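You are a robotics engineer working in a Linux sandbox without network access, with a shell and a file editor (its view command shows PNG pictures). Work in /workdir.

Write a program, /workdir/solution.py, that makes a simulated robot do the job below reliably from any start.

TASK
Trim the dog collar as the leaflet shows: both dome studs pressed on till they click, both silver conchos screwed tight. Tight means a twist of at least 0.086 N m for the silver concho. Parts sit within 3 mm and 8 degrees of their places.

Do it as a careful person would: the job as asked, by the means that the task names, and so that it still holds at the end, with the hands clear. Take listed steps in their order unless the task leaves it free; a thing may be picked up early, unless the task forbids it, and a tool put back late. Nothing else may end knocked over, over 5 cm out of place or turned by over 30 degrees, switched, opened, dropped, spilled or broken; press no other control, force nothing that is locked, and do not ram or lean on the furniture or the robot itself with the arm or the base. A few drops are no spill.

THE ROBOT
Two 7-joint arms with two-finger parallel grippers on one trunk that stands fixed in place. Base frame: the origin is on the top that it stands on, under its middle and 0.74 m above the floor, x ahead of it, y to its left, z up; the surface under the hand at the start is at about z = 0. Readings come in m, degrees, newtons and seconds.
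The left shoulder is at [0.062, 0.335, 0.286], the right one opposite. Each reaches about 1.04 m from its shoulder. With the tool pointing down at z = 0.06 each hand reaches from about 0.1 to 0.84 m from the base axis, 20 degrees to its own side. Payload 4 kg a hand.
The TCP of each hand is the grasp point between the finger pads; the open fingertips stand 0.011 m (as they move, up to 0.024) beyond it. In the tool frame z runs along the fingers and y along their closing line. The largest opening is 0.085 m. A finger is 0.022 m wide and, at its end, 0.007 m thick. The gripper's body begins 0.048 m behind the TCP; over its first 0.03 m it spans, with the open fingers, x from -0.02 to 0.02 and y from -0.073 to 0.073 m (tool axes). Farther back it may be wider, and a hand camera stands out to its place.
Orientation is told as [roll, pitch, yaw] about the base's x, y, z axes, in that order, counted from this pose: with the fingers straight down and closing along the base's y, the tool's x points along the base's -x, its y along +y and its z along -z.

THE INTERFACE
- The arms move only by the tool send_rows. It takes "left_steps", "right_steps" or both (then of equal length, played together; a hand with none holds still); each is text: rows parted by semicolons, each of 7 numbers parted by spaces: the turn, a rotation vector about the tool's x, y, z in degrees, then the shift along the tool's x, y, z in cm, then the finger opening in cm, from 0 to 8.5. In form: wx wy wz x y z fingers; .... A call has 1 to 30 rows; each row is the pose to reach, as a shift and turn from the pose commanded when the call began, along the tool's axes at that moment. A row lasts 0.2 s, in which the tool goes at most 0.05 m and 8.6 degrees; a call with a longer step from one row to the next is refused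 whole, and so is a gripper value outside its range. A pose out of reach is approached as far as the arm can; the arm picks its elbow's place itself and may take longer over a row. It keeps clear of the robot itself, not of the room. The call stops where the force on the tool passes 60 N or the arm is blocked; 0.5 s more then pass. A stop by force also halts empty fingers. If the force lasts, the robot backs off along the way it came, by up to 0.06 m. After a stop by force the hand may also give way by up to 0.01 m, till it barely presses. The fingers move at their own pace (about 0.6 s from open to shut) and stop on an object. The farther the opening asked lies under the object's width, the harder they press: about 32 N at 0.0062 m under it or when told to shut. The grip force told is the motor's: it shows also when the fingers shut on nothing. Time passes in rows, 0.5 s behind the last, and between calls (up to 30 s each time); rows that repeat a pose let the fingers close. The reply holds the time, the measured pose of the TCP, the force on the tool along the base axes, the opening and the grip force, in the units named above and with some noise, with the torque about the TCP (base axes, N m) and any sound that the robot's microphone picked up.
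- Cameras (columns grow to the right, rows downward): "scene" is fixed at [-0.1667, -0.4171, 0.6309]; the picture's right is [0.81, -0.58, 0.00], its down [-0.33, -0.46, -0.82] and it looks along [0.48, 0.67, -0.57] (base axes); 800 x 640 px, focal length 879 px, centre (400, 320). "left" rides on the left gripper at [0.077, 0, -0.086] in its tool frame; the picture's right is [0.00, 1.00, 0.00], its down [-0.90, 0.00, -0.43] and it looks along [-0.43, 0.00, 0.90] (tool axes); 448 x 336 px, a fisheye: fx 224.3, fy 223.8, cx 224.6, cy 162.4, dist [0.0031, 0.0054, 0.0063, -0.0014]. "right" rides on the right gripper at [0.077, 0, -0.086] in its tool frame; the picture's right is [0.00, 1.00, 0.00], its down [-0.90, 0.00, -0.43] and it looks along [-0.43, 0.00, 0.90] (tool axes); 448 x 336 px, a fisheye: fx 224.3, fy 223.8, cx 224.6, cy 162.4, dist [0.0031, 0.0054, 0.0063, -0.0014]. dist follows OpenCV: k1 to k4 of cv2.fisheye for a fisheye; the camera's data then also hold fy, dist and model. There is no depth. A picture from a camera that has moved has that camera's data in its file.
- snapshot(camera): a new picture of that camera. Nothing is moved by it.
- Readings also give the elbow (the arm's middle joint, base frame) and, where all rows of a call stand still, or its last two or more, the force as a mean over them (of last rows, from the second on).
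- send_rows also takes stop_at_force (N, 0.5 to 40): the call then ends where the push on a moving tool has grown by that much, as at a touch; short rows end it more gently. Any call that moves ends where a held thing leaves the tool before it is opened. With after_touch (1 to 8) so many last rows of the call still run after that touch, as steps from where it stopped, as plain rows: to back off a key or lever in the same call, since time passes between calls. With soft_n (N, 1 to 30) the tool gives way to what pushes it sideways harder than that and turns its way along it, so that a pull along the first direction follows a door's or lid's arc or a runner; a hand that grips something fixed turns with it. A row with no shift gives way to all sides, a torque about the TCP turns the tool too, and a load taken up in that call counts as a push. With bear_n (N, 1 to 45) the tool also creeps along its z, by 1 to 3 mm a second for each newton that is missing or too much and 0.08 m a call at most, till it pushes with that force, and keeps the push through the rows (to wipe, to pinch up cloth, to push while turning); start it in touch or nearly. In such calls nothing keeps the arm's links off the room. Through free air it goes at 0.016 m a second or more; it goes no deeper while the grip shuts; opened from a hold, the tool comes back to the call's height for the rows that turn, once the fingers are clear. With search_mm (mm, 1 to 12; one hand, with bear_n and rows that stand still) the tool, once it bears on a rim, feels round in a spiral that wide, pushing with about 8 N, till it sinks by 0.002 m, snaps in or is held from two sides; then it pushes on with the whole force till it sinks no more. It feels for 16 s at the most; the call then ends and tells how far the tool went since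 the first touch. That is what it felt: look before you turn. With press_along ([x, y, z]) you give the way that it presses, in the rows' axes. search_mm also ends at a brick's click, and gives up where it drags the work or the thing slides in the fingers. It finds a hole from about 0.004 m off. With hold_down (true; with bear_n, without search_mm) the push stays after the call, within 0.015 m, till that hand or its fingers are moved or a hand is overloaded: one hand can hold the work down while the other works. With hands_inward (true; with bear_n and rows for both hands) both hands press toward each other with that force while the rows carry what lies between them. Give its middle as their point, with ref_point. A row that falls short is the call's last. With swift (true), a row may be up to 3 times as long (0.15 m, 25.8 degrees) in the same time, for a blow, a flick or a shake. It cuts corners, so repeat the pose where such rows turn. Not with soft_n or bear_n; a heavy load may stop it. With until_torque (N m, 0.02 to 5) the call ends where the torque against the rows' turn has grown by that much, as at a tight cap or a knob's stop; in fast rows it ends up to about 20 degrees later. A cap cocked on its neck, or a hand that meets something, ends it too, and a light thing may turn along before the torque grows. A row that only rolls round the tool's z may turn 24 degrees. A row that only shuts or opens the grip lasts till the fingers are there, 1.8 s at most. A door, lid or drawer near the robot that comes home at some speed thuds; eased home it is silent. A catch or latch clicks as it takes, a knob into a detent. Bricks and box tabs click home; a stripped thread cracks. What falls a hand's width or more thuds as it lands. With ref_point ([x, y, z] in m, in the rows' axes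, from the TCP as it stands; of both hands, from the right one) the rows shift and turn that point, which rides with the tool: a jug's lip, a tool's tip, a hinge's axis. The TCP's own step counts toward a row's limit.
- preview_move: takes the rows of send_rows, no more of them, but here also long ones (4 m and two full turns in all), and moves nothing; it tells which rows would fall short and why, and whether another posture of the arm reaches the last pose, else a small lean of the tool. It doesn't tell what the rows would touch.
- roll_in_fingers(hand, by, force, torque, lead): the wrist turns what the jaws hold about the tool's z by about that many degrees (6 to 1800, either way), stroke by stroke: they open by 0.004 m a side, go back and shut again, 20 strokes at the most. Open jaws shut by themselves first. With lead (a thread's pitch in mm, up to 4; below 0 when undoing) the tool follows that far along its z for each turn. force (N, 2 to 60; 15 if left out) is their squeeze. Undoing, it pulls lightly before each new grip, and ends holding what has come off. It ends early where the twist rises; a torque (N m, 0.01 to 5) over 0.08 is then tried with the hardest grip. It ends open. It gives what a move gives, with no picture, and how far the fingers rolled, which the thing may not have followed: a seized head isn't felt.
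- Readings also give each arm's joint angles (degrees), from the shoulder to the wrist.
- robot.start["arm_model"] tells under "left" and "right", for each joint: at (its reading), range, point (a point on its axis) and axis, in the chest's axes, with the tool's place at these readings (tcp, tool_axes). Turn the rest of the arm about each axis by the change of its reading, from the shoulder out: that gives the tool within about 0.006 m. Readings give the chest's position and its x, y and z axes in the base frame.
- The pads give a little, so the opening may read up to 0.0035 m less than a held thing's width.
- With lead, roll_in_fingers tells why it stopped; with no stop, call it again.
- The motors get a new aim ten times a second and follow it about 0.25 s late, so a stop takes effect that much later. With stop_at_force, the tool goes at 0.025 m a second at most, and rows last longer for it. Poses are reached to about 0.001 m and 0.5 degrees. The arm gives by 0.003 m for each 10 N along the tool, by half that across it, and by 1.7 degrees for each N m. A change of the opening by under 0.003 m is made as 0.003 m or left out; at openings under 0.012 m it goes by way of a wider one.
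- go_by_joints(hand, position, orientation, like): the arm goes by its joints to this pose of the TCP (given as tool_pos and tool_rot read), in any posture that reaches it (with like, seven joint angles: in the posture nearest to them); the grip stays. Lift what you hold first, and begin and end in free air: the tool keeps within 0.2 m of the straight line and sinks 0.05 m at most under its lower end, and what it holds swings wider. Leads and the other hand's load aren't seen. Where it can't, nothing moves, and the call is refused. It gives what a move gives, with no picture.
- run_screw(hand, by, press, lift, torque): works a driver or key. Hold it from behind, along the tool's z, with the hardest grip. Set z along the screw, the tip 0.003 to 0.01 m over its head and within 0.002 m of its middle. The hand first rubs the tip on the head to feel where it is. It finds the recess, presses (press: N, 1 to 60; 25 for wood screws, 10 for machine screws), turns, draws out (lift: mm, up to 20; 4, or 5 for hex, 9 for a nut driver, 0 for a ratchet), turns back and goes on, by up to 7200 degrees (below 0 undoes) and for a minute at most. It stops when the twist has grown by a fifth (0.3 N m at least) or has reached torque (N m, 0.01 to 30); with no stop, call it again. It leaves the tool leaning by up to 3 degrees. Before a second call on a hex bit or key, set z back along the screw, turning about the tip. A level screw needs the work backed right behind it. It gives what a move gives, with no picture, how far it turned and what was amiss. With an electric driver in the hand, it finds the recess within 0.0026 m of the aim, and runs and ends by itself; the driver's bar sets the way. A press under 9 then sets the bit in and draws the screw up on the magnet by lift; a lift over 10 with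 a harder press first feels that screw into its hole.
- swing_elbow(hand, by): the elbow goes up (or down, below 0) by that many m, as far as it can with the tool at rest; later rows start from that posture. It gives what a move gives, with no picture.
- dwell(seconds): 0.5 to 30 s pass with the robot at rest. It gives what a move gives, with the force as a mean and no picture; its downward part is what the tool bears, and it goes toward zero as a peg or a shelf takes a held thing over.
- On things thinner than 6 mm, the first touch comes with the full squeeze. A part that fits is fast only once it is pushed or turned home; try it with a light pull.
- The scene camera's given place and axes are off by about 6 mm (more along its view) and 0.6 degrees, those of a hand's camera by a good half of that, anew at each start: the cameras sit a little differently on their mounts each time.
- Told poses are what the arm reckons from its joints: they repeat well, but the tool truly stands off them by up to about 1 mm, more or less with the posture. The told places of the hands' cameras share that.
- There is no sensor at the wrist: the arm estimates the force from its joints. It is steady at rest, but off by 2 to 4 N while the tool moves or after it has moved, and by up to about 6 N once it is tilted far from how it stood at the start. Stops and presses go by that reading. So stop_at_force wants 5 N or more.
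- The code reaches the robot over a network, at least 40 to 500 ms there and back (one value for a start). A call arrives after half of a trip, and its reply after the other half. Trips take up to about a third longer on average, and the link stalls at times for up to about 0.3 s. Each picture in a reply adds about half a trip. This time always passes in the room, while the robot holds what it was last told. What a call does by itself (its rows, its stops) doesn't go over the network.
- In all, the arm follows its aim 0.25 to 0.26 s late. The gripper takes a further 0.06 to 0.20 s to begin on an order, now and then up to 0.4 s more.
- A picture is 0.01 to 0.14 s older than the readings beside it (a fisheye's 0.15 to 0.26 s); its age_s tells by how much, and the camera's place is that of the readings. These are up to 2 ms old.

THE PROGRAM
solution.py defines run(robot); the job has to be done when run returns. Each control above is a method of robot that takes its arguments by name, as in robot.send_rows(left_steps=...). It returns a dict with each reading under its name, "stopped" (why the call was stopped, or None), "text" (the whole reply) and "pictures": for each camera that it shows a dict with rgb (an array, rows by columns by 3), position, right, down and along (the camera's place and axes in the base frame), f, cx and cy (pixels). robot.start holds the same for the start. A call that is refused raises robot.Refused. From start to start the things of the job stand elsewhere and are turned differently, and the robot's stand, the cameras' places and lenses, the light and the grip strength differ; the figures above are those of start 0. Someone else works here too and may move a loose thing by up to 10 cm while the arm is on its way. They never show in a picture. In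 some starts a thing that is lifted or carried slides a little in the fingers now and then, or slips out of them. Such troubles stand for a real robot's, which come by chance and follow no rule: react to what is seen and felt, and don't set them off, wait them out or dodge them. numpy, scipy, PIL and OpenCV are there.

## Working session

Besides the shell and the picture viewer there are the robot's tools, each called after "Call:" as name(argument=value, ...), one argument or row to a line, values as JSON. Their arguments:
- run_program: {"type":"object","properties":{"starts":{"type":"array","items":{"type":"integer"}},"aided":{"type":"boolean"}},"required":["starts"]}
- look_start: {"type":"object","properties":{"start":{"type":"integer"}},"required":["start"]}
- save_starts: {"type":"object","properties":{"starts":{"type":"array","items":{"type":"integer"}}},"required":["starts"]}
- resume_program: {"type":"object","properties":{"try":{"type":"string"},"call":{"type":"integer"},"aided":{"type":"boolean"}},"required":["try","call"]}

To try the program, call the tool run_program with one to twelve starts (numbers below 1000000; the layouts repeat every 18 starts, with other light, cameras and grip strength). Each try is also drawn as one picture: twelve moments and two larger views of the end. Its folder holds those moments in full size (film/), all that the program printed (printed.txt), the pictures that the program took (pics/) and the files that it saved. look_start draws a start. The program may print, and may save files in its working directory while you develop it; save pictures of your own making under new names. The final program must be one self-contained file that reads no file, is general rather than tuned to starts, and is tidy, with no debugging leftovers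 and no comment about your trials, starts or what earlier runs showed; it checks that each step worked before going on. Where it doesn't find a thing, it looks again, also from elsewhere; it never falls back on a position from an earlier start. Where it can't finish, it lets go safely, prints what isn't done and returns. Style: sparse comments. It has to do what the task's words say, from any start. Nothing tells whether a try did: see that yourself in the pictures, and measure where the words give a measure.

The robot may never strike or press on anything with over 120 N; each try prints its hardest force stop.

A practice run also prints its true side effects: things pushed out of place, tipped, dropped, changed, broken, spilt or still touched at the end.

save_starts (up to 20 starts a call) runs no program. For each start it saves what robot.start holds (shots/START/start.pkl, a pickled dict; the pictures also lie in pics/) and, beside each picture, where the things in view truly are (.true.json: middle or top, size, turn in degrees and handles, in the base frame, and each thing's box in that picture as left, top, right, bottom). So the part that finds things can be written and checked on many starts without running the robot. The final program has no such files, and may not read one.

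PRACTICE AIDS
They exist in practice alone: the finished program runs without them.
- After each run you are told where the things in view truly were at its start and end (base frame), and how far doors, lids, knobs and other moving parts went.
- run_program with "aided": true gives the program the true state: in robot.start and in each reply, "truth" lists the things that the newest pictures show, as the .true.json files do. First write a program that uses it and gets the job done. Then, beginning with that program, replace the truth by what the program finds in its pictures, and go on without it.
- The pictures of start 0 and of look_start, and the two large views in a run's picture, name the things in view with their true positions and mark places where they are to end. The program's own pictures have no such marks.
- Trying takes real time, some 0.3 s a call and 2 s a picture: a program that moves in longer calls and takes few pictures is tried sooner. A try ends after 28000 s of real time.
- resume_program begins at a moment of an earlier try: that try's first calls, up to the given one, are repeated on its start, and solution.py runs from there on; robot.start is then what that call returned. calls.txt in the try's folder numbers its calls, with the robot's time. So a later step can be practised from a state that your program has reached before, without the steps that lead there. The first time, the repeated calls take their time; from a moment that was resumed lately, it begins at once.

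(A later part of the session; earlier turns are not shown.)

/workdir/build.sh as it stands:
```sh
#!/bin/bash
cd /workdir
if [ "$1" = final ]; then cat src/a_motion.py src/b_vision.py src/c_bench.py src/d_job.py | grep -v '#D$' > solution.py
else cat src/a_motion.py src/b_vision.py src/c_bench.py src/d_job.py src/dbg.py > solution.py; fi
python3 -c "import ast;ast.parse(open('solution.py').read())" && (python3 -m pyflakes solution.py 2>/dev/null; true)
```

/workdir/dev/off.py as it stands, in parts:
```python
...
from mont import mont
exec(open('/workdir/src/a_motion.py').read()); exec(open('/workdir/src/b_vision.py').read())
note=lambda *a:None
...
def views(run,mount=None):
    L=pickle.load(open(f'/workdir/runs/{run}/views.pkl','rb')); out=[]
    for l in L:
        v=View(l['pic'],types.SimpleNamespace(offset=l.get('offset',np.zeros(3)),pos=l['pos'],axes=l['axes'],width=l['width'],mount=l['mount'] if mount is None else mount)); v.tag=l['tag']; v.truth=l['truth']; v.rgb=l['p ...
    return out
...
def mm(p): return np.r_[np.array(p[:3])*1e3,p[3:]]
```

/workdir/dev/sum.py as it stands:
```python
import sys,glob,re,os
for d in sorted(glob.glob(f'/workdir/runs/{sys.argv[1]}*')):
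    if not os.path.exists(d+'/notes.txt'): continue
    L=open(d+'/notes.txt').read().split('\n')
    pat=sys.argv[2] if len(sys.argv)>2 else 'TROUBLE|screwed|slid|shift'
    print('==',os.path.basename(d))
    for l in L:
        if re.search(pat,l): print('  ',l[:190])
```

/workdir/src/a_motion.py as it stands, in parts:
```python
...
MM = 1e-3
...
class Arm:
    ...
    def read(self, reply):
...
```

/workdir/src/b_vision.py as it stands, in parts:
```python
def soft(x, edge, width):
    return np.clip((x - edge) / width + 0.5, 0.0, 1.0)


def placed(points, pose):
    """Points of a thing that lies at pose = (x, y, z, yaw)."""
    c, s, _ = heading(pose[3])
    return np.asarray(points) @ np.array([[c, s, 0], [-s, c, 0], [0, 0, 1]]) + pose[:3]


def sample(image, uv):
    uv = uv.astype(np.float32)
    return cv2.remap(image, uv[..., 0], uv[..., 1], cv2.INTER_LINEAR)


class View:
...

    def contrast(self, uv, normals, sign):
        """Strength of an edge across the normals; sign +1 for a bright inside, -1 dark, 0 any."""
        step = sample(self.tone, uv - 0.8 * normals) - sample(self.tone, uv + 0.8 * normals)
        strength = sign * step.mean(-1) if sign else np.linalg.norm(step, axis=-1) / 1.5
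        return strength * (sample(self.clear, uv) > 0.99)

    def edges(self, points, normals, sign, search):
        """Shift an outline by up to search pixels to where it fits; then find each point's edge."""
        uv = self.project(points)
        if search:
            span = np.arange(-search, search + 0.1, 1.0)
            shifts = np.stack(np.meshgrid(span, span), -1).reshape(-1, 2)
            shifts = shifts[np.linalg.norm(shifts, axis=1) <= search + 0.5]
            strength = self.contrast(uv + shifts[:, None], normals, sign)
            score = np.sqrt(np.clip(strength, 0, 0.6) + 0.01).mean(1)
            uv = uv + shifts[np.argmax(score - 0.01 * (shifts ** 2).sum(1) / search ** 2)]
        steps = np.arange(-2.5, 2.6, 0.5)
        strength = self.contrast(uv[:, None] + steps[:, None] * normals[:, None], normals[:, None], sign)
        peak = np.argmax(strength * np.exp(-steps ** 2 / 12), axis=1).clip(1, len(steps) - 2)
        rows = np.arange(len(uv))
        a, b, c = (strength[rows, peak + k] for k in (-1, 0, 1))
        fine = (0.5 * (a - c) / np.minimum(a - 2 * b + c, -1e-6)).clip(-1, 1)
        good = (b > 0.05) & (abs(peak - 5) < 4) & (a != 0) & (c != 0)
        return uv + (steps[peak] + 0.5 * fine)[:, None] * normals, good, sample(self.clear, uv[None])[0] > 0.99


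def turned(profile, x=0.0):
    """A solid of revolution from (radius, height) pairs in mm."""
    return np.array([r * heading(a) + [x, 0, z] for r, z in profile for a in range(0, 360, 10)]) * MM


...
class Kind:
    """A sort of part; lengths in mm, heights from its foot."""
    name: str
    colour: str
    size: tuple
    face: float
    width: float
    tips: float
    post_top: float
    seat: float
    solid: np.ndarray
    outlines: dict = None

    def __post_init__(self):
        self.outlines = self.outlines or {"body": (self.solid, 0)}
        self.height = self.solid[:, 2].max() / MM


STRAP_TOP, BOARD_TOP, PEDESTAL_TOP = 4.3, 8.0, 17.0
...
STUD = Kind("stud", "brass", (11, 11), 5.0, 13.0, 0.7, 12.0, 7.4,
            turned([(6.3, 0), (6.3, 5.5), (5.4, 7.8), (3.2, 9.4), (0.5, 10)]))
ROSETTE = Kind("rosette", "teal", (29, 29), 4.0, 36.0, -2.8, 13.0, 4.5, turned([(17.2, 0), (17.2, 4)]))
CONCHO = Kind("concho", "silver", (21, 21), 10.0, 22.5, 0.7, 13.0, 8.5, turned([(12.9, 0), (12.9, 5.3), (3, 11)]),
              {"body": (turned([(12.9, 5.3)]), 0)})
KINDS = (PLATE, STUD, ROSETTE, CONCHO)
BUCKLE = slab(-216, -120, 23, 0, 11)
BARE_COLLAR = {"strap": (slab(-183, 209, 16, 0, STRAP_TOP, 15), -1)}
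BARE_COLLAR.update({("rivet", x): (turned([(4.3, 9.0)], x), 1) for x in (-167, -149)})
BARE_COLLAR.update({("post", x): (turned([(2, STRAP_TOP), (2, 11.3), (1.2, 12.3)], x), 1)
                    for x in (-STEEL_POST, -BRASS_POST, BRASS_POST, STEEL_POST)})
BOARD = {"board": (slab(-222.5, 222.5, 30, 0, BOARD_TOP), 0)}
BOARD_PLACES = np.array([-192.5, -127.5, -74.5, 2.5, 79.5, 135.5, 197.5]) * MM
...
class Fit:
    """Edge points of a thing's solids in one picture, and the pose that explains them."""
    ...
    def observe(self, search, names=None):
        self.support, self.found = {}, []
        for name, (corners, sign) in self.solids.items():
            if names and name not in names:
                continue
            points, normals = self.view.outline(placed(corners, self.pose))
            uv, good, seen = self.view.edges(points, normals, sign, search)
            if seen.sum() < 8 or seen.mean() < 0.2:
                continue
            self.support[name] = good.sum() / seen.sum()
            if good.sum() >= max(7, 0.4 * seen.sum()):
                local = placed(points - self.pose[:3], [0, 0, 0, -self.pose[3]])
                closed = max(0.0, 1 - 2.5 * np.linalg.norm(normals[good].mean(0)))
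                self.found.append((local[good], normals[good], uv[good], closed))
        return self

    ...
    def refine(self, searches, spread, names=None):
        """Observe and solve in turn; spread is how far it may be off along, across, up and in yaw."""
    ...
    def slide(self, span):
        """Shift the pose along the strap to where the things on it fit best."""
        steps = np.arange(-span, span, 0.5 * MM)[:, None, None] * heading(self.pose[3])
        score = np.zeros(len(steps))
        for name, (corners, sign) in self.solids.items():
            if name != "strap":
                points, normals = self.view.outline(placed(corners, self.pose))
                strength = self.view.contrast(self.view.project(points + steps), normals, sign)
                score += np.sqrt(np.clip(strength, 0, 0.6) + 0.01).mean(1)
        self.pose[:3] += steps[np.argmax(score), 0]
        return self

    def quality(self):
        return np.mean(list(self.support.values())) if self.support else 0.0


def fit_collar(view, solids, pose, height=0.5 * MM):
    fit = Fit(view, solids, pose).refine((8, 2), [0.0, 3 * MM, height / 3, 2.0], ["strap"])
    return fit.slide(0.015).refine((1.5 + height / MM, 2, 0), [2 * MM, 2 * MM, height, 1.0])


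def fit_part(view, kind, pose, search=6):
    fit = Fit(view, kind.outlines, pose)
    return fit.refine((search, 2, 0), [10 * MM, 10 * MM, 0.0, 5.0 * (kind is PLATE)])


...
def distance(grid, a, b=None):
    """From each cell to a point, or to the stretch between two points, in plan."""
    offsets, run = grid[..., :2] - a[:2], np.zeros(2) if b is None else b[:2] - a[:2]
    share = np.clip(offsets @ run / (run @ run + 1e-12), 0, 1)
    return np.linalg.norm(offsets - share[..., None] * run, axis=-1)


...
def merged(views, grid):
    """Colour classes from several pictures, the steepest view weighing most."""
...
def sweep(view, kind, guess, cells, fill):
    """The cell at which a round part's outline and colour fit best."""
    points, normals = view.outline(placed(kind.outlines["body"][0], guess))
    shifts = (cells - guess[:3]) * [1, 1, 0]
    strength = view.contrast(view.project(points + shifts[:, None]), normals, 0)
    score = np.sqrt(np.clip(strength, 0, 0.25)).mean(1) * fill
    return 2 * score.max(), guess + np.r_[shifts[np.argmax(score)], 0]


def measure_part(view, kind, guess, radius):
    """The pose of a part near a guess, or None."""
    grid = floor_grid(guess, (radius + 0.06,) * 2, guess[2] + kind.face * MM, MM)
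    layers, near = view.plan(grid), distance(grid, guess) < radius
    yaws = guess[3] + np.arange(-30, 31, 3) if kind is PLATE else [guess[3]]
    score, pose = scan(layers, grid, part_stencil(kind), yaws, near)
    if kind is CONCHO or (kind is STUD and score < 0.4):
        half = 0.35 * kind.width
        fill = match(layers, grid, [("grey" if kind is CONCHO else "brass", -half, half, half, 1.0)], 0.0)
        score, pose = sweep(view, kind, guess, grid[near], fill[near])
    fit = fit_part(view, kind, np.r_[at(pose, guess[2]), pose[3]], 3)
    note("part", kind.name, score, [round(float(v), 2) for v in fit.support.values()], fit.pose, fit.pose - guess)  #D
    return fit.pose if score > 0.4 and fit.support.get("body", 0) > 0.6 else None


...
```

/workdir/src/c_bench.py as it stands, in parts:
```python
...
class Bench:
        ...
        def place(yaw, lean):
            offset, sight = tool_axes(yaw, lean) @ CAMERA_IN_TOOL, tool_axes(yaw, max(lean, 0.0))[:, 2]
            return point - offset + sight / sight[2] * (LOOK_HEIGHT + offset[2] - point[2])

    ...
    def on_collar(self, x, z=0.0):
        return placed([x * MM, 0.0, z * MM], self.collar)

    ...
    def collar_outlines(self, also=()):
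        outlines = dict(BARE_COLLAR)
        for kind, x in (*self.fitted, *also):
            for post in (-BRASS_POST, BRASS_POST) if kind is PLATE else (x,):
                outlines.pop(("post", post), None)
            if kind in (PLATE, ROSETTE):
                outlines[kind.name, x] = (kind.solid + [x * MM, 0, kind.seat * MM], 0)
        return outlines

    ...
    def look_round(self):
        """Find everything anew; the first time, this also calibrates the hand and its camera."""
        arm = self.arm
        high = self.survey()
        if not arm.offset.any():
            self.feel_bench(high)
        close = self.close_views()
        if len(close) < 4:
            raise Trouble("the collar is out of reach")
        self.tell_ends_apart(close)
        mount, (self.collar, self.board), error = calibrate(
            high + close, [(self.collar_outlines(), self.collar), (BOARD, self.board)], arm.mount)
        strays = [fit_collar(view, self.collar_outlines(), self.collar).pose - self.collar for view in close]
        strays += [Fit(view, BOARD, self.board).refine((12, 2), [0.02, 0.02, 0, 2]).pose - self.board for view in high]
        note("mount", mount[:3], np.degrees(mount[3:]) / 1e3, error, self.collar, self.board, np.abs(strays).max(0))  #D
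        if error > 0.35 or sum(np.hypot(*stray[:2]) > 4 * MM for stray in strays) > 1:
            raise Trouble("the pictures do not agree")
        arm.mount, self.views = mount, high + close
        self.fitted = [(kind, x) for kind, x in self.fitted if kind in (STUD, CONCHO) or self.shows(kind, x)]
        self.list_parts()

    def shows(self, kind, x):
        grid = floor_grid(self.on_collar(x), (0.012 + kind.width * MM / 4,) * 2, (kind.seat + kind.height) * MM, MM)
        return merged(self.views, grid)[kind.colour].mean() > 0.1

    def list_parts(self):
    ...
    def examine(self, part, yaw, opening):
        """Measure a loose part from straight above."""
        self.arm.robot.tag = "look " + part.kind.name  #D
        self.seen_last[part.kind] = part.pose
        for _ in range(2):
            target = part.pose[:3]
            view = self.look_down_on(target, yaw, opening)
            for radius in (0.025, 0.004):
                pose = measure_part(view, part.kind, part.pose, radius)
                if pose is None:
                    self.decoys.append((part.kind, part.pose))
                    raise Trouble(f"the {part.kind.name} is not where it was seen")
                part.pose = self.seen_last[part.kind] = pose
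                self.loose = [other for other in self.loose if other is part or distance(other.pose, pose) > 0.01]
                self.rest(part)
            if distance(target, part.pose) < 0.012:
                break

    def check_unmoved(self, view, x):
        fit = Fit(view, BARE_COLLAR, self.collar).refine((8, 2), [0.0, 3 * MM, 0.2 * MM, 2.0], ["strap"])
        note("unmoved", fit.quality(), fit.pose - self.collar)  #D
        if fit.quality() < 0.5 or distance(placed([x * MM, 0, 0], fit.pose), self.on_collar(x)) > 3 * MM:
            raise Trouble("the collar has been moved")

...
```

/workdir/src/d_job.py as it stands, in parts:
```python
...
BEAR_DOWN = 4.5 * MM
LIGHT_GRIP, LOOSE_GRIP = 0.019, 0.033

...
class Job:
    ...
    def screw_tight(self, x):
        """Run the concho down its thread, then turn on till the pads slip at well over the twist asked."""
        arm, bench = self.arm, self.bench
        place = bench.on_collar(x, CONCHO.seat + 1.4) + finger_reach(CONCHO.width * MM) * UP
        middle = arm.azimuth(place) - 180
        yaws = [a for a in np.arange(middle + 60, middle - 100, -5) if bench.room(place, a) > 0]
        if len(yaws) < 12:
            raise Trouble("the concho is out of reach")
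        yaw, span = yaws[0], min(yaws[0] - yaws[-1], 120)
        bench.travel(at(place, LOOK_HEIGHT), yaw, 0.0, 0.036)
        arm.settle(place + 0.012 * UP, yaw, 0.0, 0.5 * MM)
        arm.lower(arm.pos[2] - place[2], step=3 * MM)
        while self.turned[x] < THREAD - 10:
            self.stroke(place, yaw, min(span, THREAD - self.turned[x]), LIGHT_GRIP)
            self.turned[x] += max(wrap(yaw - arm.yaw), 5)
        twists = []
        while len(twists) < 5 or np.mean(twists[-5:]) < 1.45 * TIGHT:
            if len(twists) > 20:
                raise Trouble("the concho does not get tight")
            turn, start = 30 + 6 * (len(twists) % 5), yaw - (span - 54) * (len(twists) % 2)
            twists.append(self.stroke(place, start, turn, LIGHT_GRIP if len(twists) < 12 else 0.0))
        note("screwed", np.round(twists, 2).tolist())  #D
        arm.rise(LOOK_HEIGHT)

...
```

Call:
run_program(
  starts=[1,16,2,3],
  aided=true,
)

```text
start 1: the program ran to its end; ended at 871 s after 404 calls; force stops 0; side effects: none; picture: runs/027_start1/film.png
truly, at the start (base frame, m): dog collar middle [0.18, 0.339, 0.006], turned 90.0 degrees; brass plate middle [0.257, 0.29, 0.018], turned -90.0 degrees; leather rosette middle [0.257, 0.485, 0.019], turned -90.0 degrees; leather rosette middle [0.256, 0.157, 0.019], turned -90.0 degrees; silver concho middle [0.257, 0.42, 0.022], turned 90.0 degrees; dome stud middle [0.257, 0.367, 0.022], turned 90.0 degrees; silver concho middle [0.256, 0.095, 0.022], turned 90.0 degrees; dome stud middle [0.256, 0.213, 0.022], turned 90.0 degrees; maul head middle [0.27, -0.095, 0.031], turned -90.0 degrees; collar leaflet middle [0.421, 0.263, 0.133], turned -84.0 degrees; leather ring middle [0.18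, -0.04, 0.006], turned -90.0 degrees; maul leaflet middle [0.469, -0.25, 0.133], turned -90.0 degrees; leather ring middle [0.18, -0.11, 0.006], turned -90.0 degrees; leather ring middle [0.11, -0.04, 0.006], turned -90.0 degrees; peg board middle [0.257, 0.293, 0.01], turned -90.0 degrees; leather ring middle [0.11, -0.11, 0.006], turned -90.0 degrees
truly, at the end (base frame, m): dog collar middle [0.19, 0.219, 0.006], turned 88.0 degrees; brass plate middle [0.19, 0.222, 0.006], turned 88.0 degrees; leather rosette middle [0.193, 0.298, 0.006], turned -92.0 degrees; leather rosette middle [0.188, 0.146, 0.006], turned -92.0 degrees; silver concho middle [0.193, 0.298, 0.014], turned 168.0 degrees; dome stud middle [0.191, 0.249, 0.013], turned 87.0 degrees; silver concho middle [0.187, 0.146, 0.014], turned 167.0 degrees; dome stud middle [0.189, 0.195, 0.013], turned 87.0 degrees; peg board middle [0.257, 0.293, 0.01], turned -90.0 degrees; leather ring middle [0.18, -0.04, 0.006], turned -90.0 degrees; leather ring middle [0.11, -0.04, 0.006], turned -90.0 degrees; collar leaflet middle [0.421, 0.263, 0.133], turned -84.0 degrees; maul head middle [0.27, -0.095, 0.031], turned -90.0 degrees; leather ring middle [0.18, -0.11, 0.006], turned -90.0 degrees; leather ring middle [0.11, -0.11, 0.006], turned -90.0 degrees
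The collar is trimmed.

start 16: the program ran to its end; ended at 176 s after 95 calls; force stops 0; side effects: none; picture: runs/027_start16/film.png
truly, at the start (base frame, m): dog collar middle [0.205, 0.396, 0.006], turned -82.0 degrees; brass plate middle [0.352, 0.265, 0.018], turned -87.0 degrees; leather rosette middle [0.34, 0.46, 0.019], turned -87.0 degrees; leather rosette middle [0.359, 0.133, 0.019], turned -87.0 degrees; silver concho middle [0.344, 0.395, 0.022], turned 93.0 degrees; dome stud middle [0.347, 0.342, 0.022], turned 93.0 degrees; silver concho middle [0.363, 0.071, 0.022], turned 93.0 degrees; dome stud middle [0.356, 0.188, 0.022], turned 93.0 degrees; collar leaflet middle [0.521, 0.204, 0.133], turned -88.0 degrees; maul head middle [0.32, -0.095, 0.031], turned -90.0 degrees; leather ring middle [0.23, -0.04, 0.006], turned -90.0 degrees; peg board middle [0.351, 0.268, 0.01], turned -87.0 degrees; leather ring middle [0.23, -0.11, 0.006], turned -90.0 degrees; leather ring middle [0.16, -0.04, 0.006], turned -90.0 degrees; leather ring middle [0.16, -0.11, 0.006], turned -90.0 degrees; maul leaflet middle [0.519, -0.25, 0.133], turned -90.0 degrees
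truly, at the end (base frame, m): dog collar middle [0.205, 0.396, 0.006], turned -82.0 degrees; brass plate middle [0.352, 0.265, 0.018], turned -87.0 degrees; leather rosette middle [0.34, 0.46, 0.019], turned -87.0 degrees; leather rosette middle [0.359, 0.133, 0.019], turned -87.0 degrees; silver concho middle [0.344, 0.395, 0.022], turned 93.0 degrees; dome stud middle [0.347, 0.342, 0.022], turned 93.0 degrees; silver concho middle [0.363, 0.071, 0.022], turned 93.0 degrees; dome stud middle [0.356, 0.188, 0.022], turned 93.0 degrees; peg board middle [0.351, 0.268, 0.01], turned -87.0 degrees; collar leaflet middle [0.521, 0.204, 0.133], turned -88.0 degrees; leather ring middle [0.23, -0.04, 0.006], turned -90.0 degrees; leather ring middle [0.16, -0.04, 0.006], turned -90.0 degrees; maul head middle [0.32, -0.095, 0.031], turned -90.0 degrees; leather ring middle [0.23, -0.11, 0.006], turned -90.0 degrees; leather ring middle [0.16, -0.11, 0.006], turned -90.0 degrees
Looking again: the pictures do not agree
Looking again: the pictures do not agree
Looking again: the pictures do not agree
Looking again: the pictures do not agree
Not done: plate, stud, stud, rosette, rosette, concho, concho

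start 2: the program ran to its end; ended at 725 s after 409 calls; force stops 0; side effects: none; picture: runs/027_start2/film.png
truly, at the start (base frame, m): dog collar middle [0.192, 0.2, 0.006], turned 92.0 degrees; brass plate middle [0.305, 0.078, 0.018], turned -90.0 degrees; leather rosette middle [0.305, 0.273, 0.019], turned -90.0 degrees; leather rosette middle [0.305, -0.055, 0.019], turned -90.0 degrees; silver concho middle [0.305, 0.208, 0.022], turned 90.0 degrees; dome stud middle [0.305, 0.155, 0.022], turned 90.0 degrees; silver concho middle [0.305, -0.117, 0.022], turned 90.0 degrees; dome stud middle [0.305, 0.001, 0.022], turned 90.0 degrees; collar leaflet middle [0.462, 0.093, 0.133], turned -92.0 degrees; peg board middle [0.305, 0.08, 0.01], turned -90.0 degrees; maul head middle [0.32, -0.295, 0.031], turned -90.0 degrees; leather ring middle [0.23, -0.24, 0.006], turned -90.0 degrees
truly, at the end (base frame, m): dog collar middle [0.194, 0.205, 0.006], turned 91.0 degrees; brass plate middle [0.193, 0.209, 0.006], turned 92.0 degrees; leather rosette middle [0.191, 0.284, 0.007], turned -88.0 degrees; leather rosette middle [0.244, 0.322, 0.002], turned -74.0 degrees; silver concho middle [0.192, 0.285, 0.018], turned 90.0 degrees; dome stud middle [0.193, 0.236, 0.013], turned 92.0 degrees; silver concho middle [0.305, -0.117, 0.022], turned 90.0 degrees; dome stud middle [0.194, 0.182, 0.013], turned 91.0 degrees; peg board middle [0.304, 0.08, 0.01], turned -90.0 degrees; collar leaflet middle [0.462, 0.093, 0.133], turned -92.0 degrees
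Looking again: the concho is not on its place
Looking again: the rosette does not go onto its post
Looking again: the rosette does not go onto its post
Looking again: the rosette does not go onto its post
Not done: rosette, rosette, concho, concho

start 3: the program ran to its end; ended at 861 s after 422 calls; force stops 0; side effects: none; picture: runs/027_start3/film.png
truly, at the start (base frame, m): dog collar middle [0.229, 0.06, 0.006], turned -83.0 degrees; brass plate middle [0.406, 0.159, 0.018], turned -84.0 degrees; leather rosette middle [0.385, 0.353, 0.019], turned -84.0 degrees; leather rosette middle [0.421, 0.027, 0.019], turned -84.0 degrees; silver concho middle [0.392, 0.289, 0.022], turned 96.0 degrees; dome stud middle [0.398, 0.236, 0.022], turned 96.0 degrees; silver concho middle [0.428, -0.034, 0.022], turned 96.0 degrees; dome stud middle [0.415, 0.083, 0.022], turned 96.0 degrees; collar leaflet middle [0.602, 0.078, 0.133], turned -91.0 degrees; peg board middle [0.406, 0.162, 0.01], turned -84.0 degrees; leather ring middle [0.33, -0.24, 0.006], turned -90.0 degrees; leather ring middle [0.26, -0.24, 0.006], turned -90.0 degrees; maul head middle [0.42, -0.295, 0.031], turned -90.0 degrees; leather ring middle [0.33, -0.31, 0.006], turned -90.0 degrees
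truly, at the end (base frame, m): dog collar middle [0.231, 0.061, 0.006], turned -83.0 degrees; brass plate middle [0.231, 0.058, 0.006], turned -83.0 degrees; leather rosette middle [0.222, 0.133, 0.006], turned -85.0 degrees; leather rosette middle [0.241, -0.018, 0.006], turned -87.0 degrees; silver concho middle [0.222, 0.133, 0.014], turned -177.0 degrees; dome stud middle [0.228, 0.085, 0.013], turned 98.0 degrees; silver concho middle [0.241, -0.018, 0.014], turned -179.0 degrees; dome stud middle [0.235, 0.031, 0.013], turned 97.0 degrees; peg board middle [0.406, 0.162, 0.01], turned -84.0 degrees; collar leaflet middle [0.602, 0.078, 0.133], turned -91.0 degrees; leather ring middle [0.26, -0.24, 0.006], turned -90.0 degrees; leather ring middle [0.33, -0.24, 0.006], turned -90.0 degrees
The collar is trimmed.
```

```bash
cd /workdir && python3 dev/sum.py 027; echo; grep -E "survey|ends|mount|bench" runs/027_start16/notes.txt | head -12| cut -c1-200; echo; sed -n '/FITTED rosette -76/,$p' runs/027_start2/notes.txt | grep -v " place -\?0" | cut -c1-170 | head -40; grep stroke runs/027_start1/notes.txt | tail -28 | cut -c1-120
```

```text
== 027_start1
   #25 v8 t53 shift [10.0 -125.0 0] 0.0024 0.0078
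   #32 v9 t71 slid [189.4 219.7 0 89.9] 0.0018 TRUE[0.59 -4.7 -1] y90 tilt0
   #302 v39 t619 screwed [0.11, 0.16, 0.38, 0.26, 0.17]
   #401 v44 t861 screwed [0.34, 0.08, 0.16, 0.25, 0.25]
== 027_start16
   #27 v9 t52 TROUBLE the pictures do not agree
   #49 v19 t91 TROUBLE the pictures do not agree
   #71 v29 t130 TROUBLE the pictures do not agree
   #93 v39 t168 TROUBLE the pictures do not agree
== 027_start2
   #219 v39 t378 TROUBLE the concho is not on its place
   #290 v57 t503 TROUBLE the rosette does not go onto its post
   #342 v72 t597 TROUBLE the rosette does not go onto its post
   #400 v87 t705 TROUBLE the rosette does not go onto its post
== 027_start3
   #292 v39 t561 screwed [0.02, 0.19, 0.28, 0.06, 0.11]
   #419 v44 t852 screwed [0.09, 0.11, 0.12, 0.09, 0.14, 0.04, -0.05, -0.05, 0.14, 0.27, 0.1, 0.07, 0.08]

#7 v1 t13 survey 0.56 [208.0 398.0 0 -82.0] 0.51 [348.0 272.0 0 -87.0]
#11 v1 t25 bench [278.0 335.0 0] -0.33
#27 v9 t52 ends [0.58, 0.43]
#27 v9 t52 mount [-3.72 0.9 -0.54] [-0.38 -0.06 -0.35] 0.13 [206.2 394.5 0 -81.5] [352.0 269.3 0 -86.7] [2.29 14.8 1.95 0.16]
#33 v11 t63 survey 0.56 [208.0 396.0 0 -82.0] 0.51 [348.0 272.0 0 -87.0]
#49 v19 t91 ends [0.58, 0.36]
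#49 v19 t91 mount [-3.61 0.62 -0.69] [-0.44 -0.11 -0.25] 0.13 [206.5 394.8 -0 -81.6] [352.1 269.0 0 -86.8] [2.19 14.8 1.15 0.17]
#55 v21 t102 survey 0.56 [208.0 400.0 0 -82.5] 0.51 [348.0 272.0 0 -87.0]
#71 v29 t130 ends [0.59, 0.33]
#71 v29 t130 mount [-3.87 0.65 -0.7] [-0.4 -0.08 -0.32] 0.13 [206.2 394.8 0 -81.6] [352.1 269.4 0 -86.7] [2.71 14.8 1.59 0.19]
#77 v31 t140 survey 0.55 [206.0 404.0 0 -82.5] 0.50 [348.0 272.0 0 -87.0]
#93 v39 t168 ends [0.65, 0.35]

#194 v34 t341 FITTED rosette -76.00 TRUE[0.18 0.22 5] y-87 tilt0
#196 v35 t343 part concho 0.0320 [0.38] [190.3 276.6 8.5 92.8] [5 -3 0 0]
#196 v35 t343 aim 76.00 0.99 {'strap': 0.93, ('rosette', 76.0): 0.97} [0.17 0.47 0 -0.13]
#198 v36 t346 part concho 0.81 [0.94] [304.7 208.1 17.0 -90.0] [-0.09 0.6 0 0]
#198 v36 t346 part concho 0.81 [0.91] [304.7 208.1 17.0 -90.0] [0.03 0.01 0 0]
#201 v37 t349 hover -90.00 0.0000 True 1.00 [0.16 -0.34 0 0]
#206 v37 t357 grip [0.27 -0 26.2] 0.0229 40.60 [0.42 -0.27 1.06]
#210 v38 t362 over 0.89 -0.50 TRUE[-0.35 -0.3 -0.2] y92 tilt0
#210 v38 t362 unmoved 0.97 [0.48 0.02 -0.11 -0.01]
#214 v38 t370 probe concho [-0.22 0.24] depth 0.70 [-0.3 0.1 4.2] ['heard: snap']
#219 v39 t378 part concho 0.97 [1.0] [185.4 279.8 8.5 92.7] [-0.27 -0.27 0 0]
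#219 v39 t378 aim 76.00 0.96 {'strap': 0.96, ('rosette', 76.0): 0.9} [-0.42 -2.83 0 0.07]
#219 v39 t378 TROUBLE the concho is not on its place
#225 v41 t389 survey 0.40 [188.0 228.0 0 -87.5] 0.72 [304.0 80.0 0 -90.0]
#241 v49 t419 ends [0.68, 0.94]
#241 v49 t419 mount [-3.53 -2.69 2.01] [-0.52 0.12 0.39] 0.22 [188.5 203.6 0 92.7] [304.7 79.9 0 -90.0] [1.36 0.72 1.98 0.77]
#241 v49 t419 seek rosette 0.23 [192.0 109.5 6 -90.0]
#241 v49 t419 seek concho 0.93 [184.5 279.0 22.0 -90.0]
#243 v50 t425 part rosette 0.13 [0.88] [185.2 277.4 4.5 92.7] [0.35 -2.13 0 0]
#243 v50 t425 aim 76.00 0.97 {'strap': 0.92, ('post', 76.0): 1.0} [0.43 0.13 0 0.06]
#245 v51 t428 part rosette 0.92 [0.97] [192.2 127.4 4.3 -90.0] [0.18 17.9 0 0]
#245 v51 t428 part rosette 0.90 [0.97] [192.2 127.1 8.5 -90.0] [0.02 -0.34 0 0]
#247 v52 t430 part rosette 0.91 [0.98] [192.1 127.7 8.5 -90.0] [-0.11 0.59 0 0]
#247 v52 t430 part rosette 0.91 [0.98] [192.1 127.7 8.5 -90.0] [-0.02 -0.01 0 0]
#250 v53 t433 hover -90.01 0.0000 False 0.96 [0.15 1.37 0 0]
#255 v53 t441 grip [0.08 0 14.6] 0.0359 40.50 [-0.07 0.02 0.07]
#260 v54 t450 set down [136.1 128.2 0] [136.4 127.6 8.8] 0.0001
#265 v55 t459 part rosette 0.91 [1.0] [135.5 128.1 0 -89.7] [-0.88 0.48 0 0]
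#265 v55 t459 part rosette 0.91 [1.0] [135.5 128.1 0 -89.7] [0.01 0.01 0 0]
#268 v56 t462 hover -90.01 0.0000 True 1.00 [-0.12 0 0 0]
#273 v56 t470 grip [-0.09 -0 23.3] 0.0364 40.30 [0.18 0.23 0.27]
#277 v57 t476 over 0.84 -1.34 TRUE[-0.58 0.51 18.8] y-86 tilt0
#277 v57 t476 unmoved 1.00 [-0.79 -0.04 -0.11 -0.28]
#289 v57 t501 probe rosette [1.33 -0] depth -2.90 [1.4 -3 25.9] ['heard: snap']
#290 v57 t503 TROUBLE the rosette does not go onto its post
#295 v58 t511 set down [240.7 296.2 0] [240.3 295.9 0.2] 0.0001
#303 v60 t526 survey 0.43 [190.0 232.0 0 -88.0] 0.72 [304.0 80.0 0 -90.0]
#319 v68 t556 ends [0.58, 0.84]
#319 v68 t556 mount [-3.53 -2.69 2.01] [-0.52 0.12 0.39] 0.18 [190.5 206.8 0 91.9] [304.7 80.0 0 -90.0] [1.11 2.84 2.2 0.55]
#319 v68 t556 seek rosette 0.91 [240.0 294.0 6 -90.0]
#289 v39 t589 stroke 0.11 29 g17 F4 TRUE[0.76 2.32 8] y-172 tilt0 1] y89 tilt0 ['heard: snap']
#292 v39 t595 stroke 0.16 36 g19 F4 TRUE[1.76 1.32 8] y-180 tilt0 1] y89 tilt0 ['heard: snap']
#295 v39 t603 stroke 0.38 42 g19 F5 TRUE[0.76 1.32 8] y177 tilt0 1] y89 tilt0 ['heard: snap']
#298 v39 t609 stroke 0.26 48 g21 F6 TRUE[0.76 1.32 8] y174 tilt0 1] y89 tilt0 ['heard: snap']
#301 v39 t617 stroke 0.17 54 g18 F3 TRUE[0.76 1.32 8] y168 tilt0 1] y88 tilt0 ['heard: snap']
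#334 v44 t676 stroke -0.23 120 g19 F8 TRUE[0.38 0.34 12.0] y-30 tilt0 1] y88 tilt0 ['heard: snap']
#337 v44 t684 stroke 0.10 120 g19 F6 TRUE[0.38 0.34 12.0] y-150 tilt0 1] y88 tilt0 ['heard: snap']
#340 v44 t693 stroke -0.01 120 g19 F9 TRUE[0.38 0.34 12.0] y91 tilt0 1] y88 tilt0 ['heard: snap']
#343 v44 t702 stroke 0.15 120 g18 F9 TRUE[0.38 0.34 11.0] y-29 tilt0 1] y88 tilt0 ['heard: snap']
#346 v44 t711 stroke 0.08 120 g19 F8 TRUE[0.38 0.34 11.0] y-149 tilt0 1] y88 tilt0 ['heard: snap']
#349 v44 t720 stroke 0.02 120 g18 F7 TRUE[0.38 0.34 11.0] y91 tilt0 1] y88 tilt0 ['heard: snap']
#352 v44 t729 stroke 0.08 120 g19 F10 TRUE[0.38 0.34 11.0] y-29 tilt0 1] y88 tilt0 ['heard: snap']
#355 v44 t737 stroke -0.05 120 g19 F5 TRUE[0.38 1.34 11.0] y-149 tilt0 1] y88 tilt0 ['heard: snap']
#358 v44 t746 stroke -0.03 120 g19 F6 TRUE[-0.62 1.34 10.0] y91 tilt0 1] y88 tilt0 ['heard: snap']
#361 v44 t755 stroke -0.06 120 g18 F8 TRUE[0.38 1.34 10.0] y-29 tilt0 1] y88 tilt0 ['heard: snap']
#364 v44 t764 stroke -0.03 120 g18 F7 TRUE[0.38 1.34 10.0] y-149 tilt0 1] y88 tilt0 ['heard: snap']
#367 v44 t772 stroke 0.07 120 g18 F8 TRUE[0.38 1.34 10.0] y91 tilt0 1] y88 tilt0 ['heard: snap']
#370 v44 t781 stroke -0.04 120 g17 F8 TRUE[-0.62 1.34 9] y-28 tilt0 1] y88 tilt0 ['heard: snap']
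#373 v44 t790 stroke -0.05 120 g19 F6 TRUE[0.38 1.34 9] y-148 tilt0 1] y88 tilt0 ['heard: snap']
#376 v44 t799 stroke -0.08 120 g19 F7 TRUE[0.38 1.34 9] y91 tilt0 1] y88 tilt0 ['heard: snap']
#379 v44 t808 stroke -0.19 120 g19 F8 TRUE[0.38 1.34 9] y-29 tilt0 1] y88 tilt0 ['heard: snap']
#382 v44 t817 stroke 0.01 120 g19 F6 TRUE[0.38 1.34 8] y-149 tilt0 1] y88 tilt0 ['heard: snap']
#385 v44 t824 stroke 0.08 11 g18 F8 TRUE[-0.62 1.34 8] y-159 tilt0 1] y88 tilt0 ['heard: snap']
#388 v44 t830 stroke 0.34 29 g17 F8 TRUE[-0.62 1.34 8] y-176 tilt0 1] y88 tilt0 ['heard: snap']
#391 v44 t837 stroke 0.08 36 g19 F7 TRUE[0.38 1.34 8] y179 tilt0 1] y88 tilt0 ['heard: snap']
#394 v44 t844 stroke 0.16 41 g19 F6 TRUE[-0.62 0.34 8] y175 tilt0 1] y88 tilt0 ['heard: snap']
#397 v44 t851 stroke 0.25 48 g21 F5 TRUE[0.38 0.34 8] y172 tilt0 1] y88 tilt0 ['heard: snap']
#400 v44 t860 stroke 0.25 54 g19 F6 TRUE[0.38 0.34 8] y167 tilt0 1] y88 tilt0 ['heard: snap']
```

```bash
cd /workdir && python3 - <<'E'
p='src/b_vision.py'; s=open(p).read()
s=s.replace('''    def contrast(self, uv, normals, sign):
        """Strength of an edge across the normals; sign +1 for a bright inside, -1 dark, 0 any."""
        step = sample(self.tone, uv - 0.8 * normals) - sample(self.tone, uv + 0.8 * normals)
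        strength = sign * step.mean(-1) if sign else np.linalg.norm(step, axis=-1) / 1.5
''','''    def contrast(self, uv, normals, tint):
        """Strength of an edge across the normals, for an inside of this tint."""
        step = sample(self.tone, uv - 0.8 * normals) - sample(self.tone, uv + 0.8 * normals)
        strength = np.linalg.norm(step, axis=-1) / 1.5 if tint is ANY else step @ tint
''')
s=s.replace("def edges(self, points, normals, sign, search)","def edges(self, points, normals, tint, search)")
s=s.replace("normals, sign)","normals, tint)").replace("normals[:, None], sign)","normals[:, None], tint)")
s=s.replace("(corners, sign) in","(corners, tint) in").replace("normals, sign, search)","normals, tint, search)")
s=s.replace('''def soft(x''','''ANY, BRIGHT, DARK, TEAL = None, np.float32([1, 1, 1]) / 3, np.float32([-1, -1, -1]) / 3, np.float32([-0.6, 0.6, 0])


def soft(x''',1)
s=s.replace('''    solid: np.ndarray
    outlines: dict = None

    def __post_init__(self):
        self.outlines = self.outlines or {"body": (self.solid, 0)}
''','''    solid: np.ndarray
    rim: np.ndarray = None
    tint: np.ndarray = ANY

    def __post_init__(self):
        self.rim = self.solid if self.rim is None else self.rim
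''')
s=s.replace('''turned([(17.2, 0), (17.2, 4)]))''','''turned([(17.2, 0), (17.2, 4)]), tint=TEAL)''')
s=s.replace('''              {"body": (turned([(12.9, 5.3)]), 0)})''','''              rim=turned([(12.9, 5.3)]))''')
s=s.replace("STRAP_TOP, 15), -1)}","STRAP_TOP, 15), DARK)}").replace("(turned([(4.3, 9.0)], x), 1)","(turned([(4.3, 9.0)], x), BRIGHT)").replace("(1.2, 12.3)], x), 1)","(1.2, 12.3)], x), BRIGHT)")
s=s.replace("0, BOARD_TOP), 0)}","0, BOARD_TOP), ANY)}")
s=s.replace("fit = Fit(view, kind.outlines, pose)",'fit = Fit(view, {"rim": (kind.rim, kind.tint)}, pose)')
s=s.replace('placed(kind.outlines["body"][0], guess)','placed(kind.rim, guess)').replace("shifts[:, None]), normals, 0)","shifts[:, None]), normals, kind.tint)")
s=s.replace('fit.support.get("body", 0) > 0.6','fit.quality() > 0.6')
s=s.replace("        score = np.zeros(len(steps))\n","        score = -0.03 * np.linspace(-1, 1, len(steps)) ** 2\n")
s=s.replace('''def fit_collar(view''','''def fit_strap(view, pose):
    return Fit(view, BARE_COLLAR, pose).refine((8, 2), [0.0, 3 * MM, 0.2 * MM, 2.0], ["strap"])


def fit_collar(view''')
open(p,'w').write(s)

p='src/c_bench.py'; s=open(p).read()
s=s.replace("(kind.solid + [x * MM, 0, kind.seat * MM], 0)","(kind.solid + [x * MM, 0, kind.seat * MM], kind.tint)")
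s=s.replace('''        fit = Fit(view, BARE_COLLAR, self.collar).refine((8, 2), [0.0, 3 * MM, 0.2 * MM, 2.0], ["strap"])
''','''        fit = fit_strap(view, self.collar)
''')
s=s.replace("strays = [fit_collar(view, self.collar_outlines(), self.collar).pose - self.collar for view in close]","strays = [fit_strap(view, self.collar).pose - self.collar for view in close]")
s=s.replace('''        self.fitted = [(kind, x) for kind, x in self.fitted if kind in (STUD, CONCHO) or self.shows(kind, x)]
''','''        self.fitted = [(kind, x) for kind, x in self.fitted if kind in (STUD, CONCHO) or self.shows(kind, x)]
''')
s=s.replace('''        return merged(self.views, grid)[kind.colour].mean() > 0.1
''','''        note("shows", kind.name, merged(self.views, grid)[kind.colour].mean())  #D
        return merged(self.views, grid)[kind.colour].mean() > 0.03
''')
s=s.replace('''                if pose is None:
                    self.decoys''','''                if pose is None or any(k is part.kind and distance(pose, self.on_collar(x)) < 4 * MM
                                       for k, x in self.fitted):
                    self.decoys''')
open(p,'w').write(s)

p='src/d_job.py'; s=open(p).read()
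s=s.replace("LIGHT_GRIP, LOOSE_GRIP = 0.019, 0.033","FIRM_GRIP, LIGHT_GRIP, LOOSE_GRIP = 0.0175, 0.0195, 0.033")
s=s.replace("LIGHT_GRIP if len(twists) < 12 else 0.0","FIRM_GRIP if len(twists) < 10 else 0.0")
open(p,'w').write(s)
E
./build.sh; grep -n "sign" src/b_vision.py
cat > dev/t_ros.py <<'E'
exec(open('/workdir/dev/off.py').read())
out=[]
def note(*a): out.append(a)
for run in sys.argv[1].split(','):
    row=[]
    for i,v in enumerate(views(run)):
        if not v.truth or v.tag not in('look rosette','place rosette','place concho','hover rosette'): continue
        t=min([t for t in v.truth if t['name'].endswith('rosette')],key=lambda t:np.hypot(*(t['centre'][:2]-(v.tool_pos if 'hover' in v.tag else v.place)[:2])))
        g=np.r_[t['centre'][:2],t['foot_top_z'][0],0.]
        if np.hypot(*(g[:2]-v.place[:2]))>.1: continue
        ROSETTE.tint=ANY; a=fit_part(v,ROSETTE,g+[.002,-.002,0,0]); ROSETTE.tint=TEAL; b=fit_part(v,ROSETTE,g+[.002,-.002,0,0])
        print(run,i,v.tag,f'{a.quality():.2f}',mm(a.pose-g)[:2],f'{b.quality():.2f}',mm(b.pose-g)[:2])
E
python3 dev/t_ros.py 027_start2,027_start1 | head -50
```

```text
139:    rim = [heading(a) * round_ + [x1 - round_ if abs(a) < 90 else x0 + round_, np.sign(a) * (half - round_), 0]
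027_start2 26 look rosette 1.00 [-0.11 -0.1 ] 1.00 [-0.22 -0.06]
027_start2 27 hover rosette 1.00 [-0.29 -0.06] 1.00 [-0.15  0.14]
027_start2 29 place rosette 0.97 [-0.36  0.6 ] 1.00 [-0.35  0.83]
027_start2 31 look rosette 1.00 [-0.9   0.01] 1.00 [-0.87  0.05]
027_start2 32 hover rosette 1.00 [-0.74 -0.58] 1.00 [-0.6  -0.13]
027_start2 34 place rosette 0.97 [-0.4  -0.18] 1.00 [-0.4  0. ]
027_start2 35 place concho 0.95 [-0.52  0.11] 1.00 [-0.46  0.28]
027_start2 39 place concho 0.86 [-0.81 -1.71] 1.00 [-0.84  0.37]
027_start2 50 place rosette 0.86 [-0.75 -1.71] 1.00 [-0.79  0.37]
027_start2 51 look rosette 0.95 [-0.79  0.44] 1.00 [-0.72  0.35]
027_start2 52 look rosette 0.97 [-0.91  0.67] 0.98 [-0.82  0.76]
027_start2 53 hover rosette 0.99 [-0.71  0.05] 1.00 [-0.55  0.62]
027_start2 55 look rosette 1.00 [-0.47  0.07] 1.00 [-0.56  0.08]
027_start2 56 hover rosette 1.00 [-0.59  0.09] 0.97 [-0.58 -0.14]
027_start2 69 place rosette 0.83 [-0.51 -1.7 ] 1.00 [-0.43  0.45]
027_start2 70 look rosette 1.00 [-0.13  0.57] 1.00 [-0.05  0.61]
027_start2 71 hover rosette 1.00 [-0.13  0.76] 0.97 [-0.05  0.6 ]
027_start2 84 place rosette 0.86 [-0.51 -1.65] 1.00 [-0.48  0.46]
027_start2 85 look rosette 1.00 [-1.04  0.82] 1.00 [-1.03  0.8 ]
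027_start2 86 hover rosette 1.00 [-0.98  0.9 ] 0.99 [-1.01  0.7 ]
027_start1 26 look rosette 1.00 [0.19 1.09] 1.00 [0.18 1.11]
027_start1 27 hover rosette 1.00 [0.25 1.16] 1.00 [0.3  1.14]
027_start1 29 place rosette 0.98 [-0.62  0.21] 1.00 [-0.61  0.32]
027_start1 30 place rosette 1.00 [-0.01  1.17] 1.00 [0.08 1.19]
027_start1 31 look rosette 1.00 [0.11 1.04] 1.00 [0.11 1.08]
027_start1 32 hover rosette 0.97 [0.06 0.71] 1.00 [0.19 1.24]
027_start1 34 place rosette 0.95 [-0.16  0.97] 1.00 [-0.25  0.99]
027_start1 35 place concho 0.95 [-0.47  0.62] 1.00 [-0.45  0.65]
027_start1 39 place concho 0.86 [-0.78  0.53] 1.00 [-0.82  0.73]
027_start1 40 place concho 0.96 [-0.36  0.23] 1.00 [-0.38  0.28]
027_start1 44 place concho 0.77 [-0.78 -2.94] 1.00 [-0.17  0.72]
```

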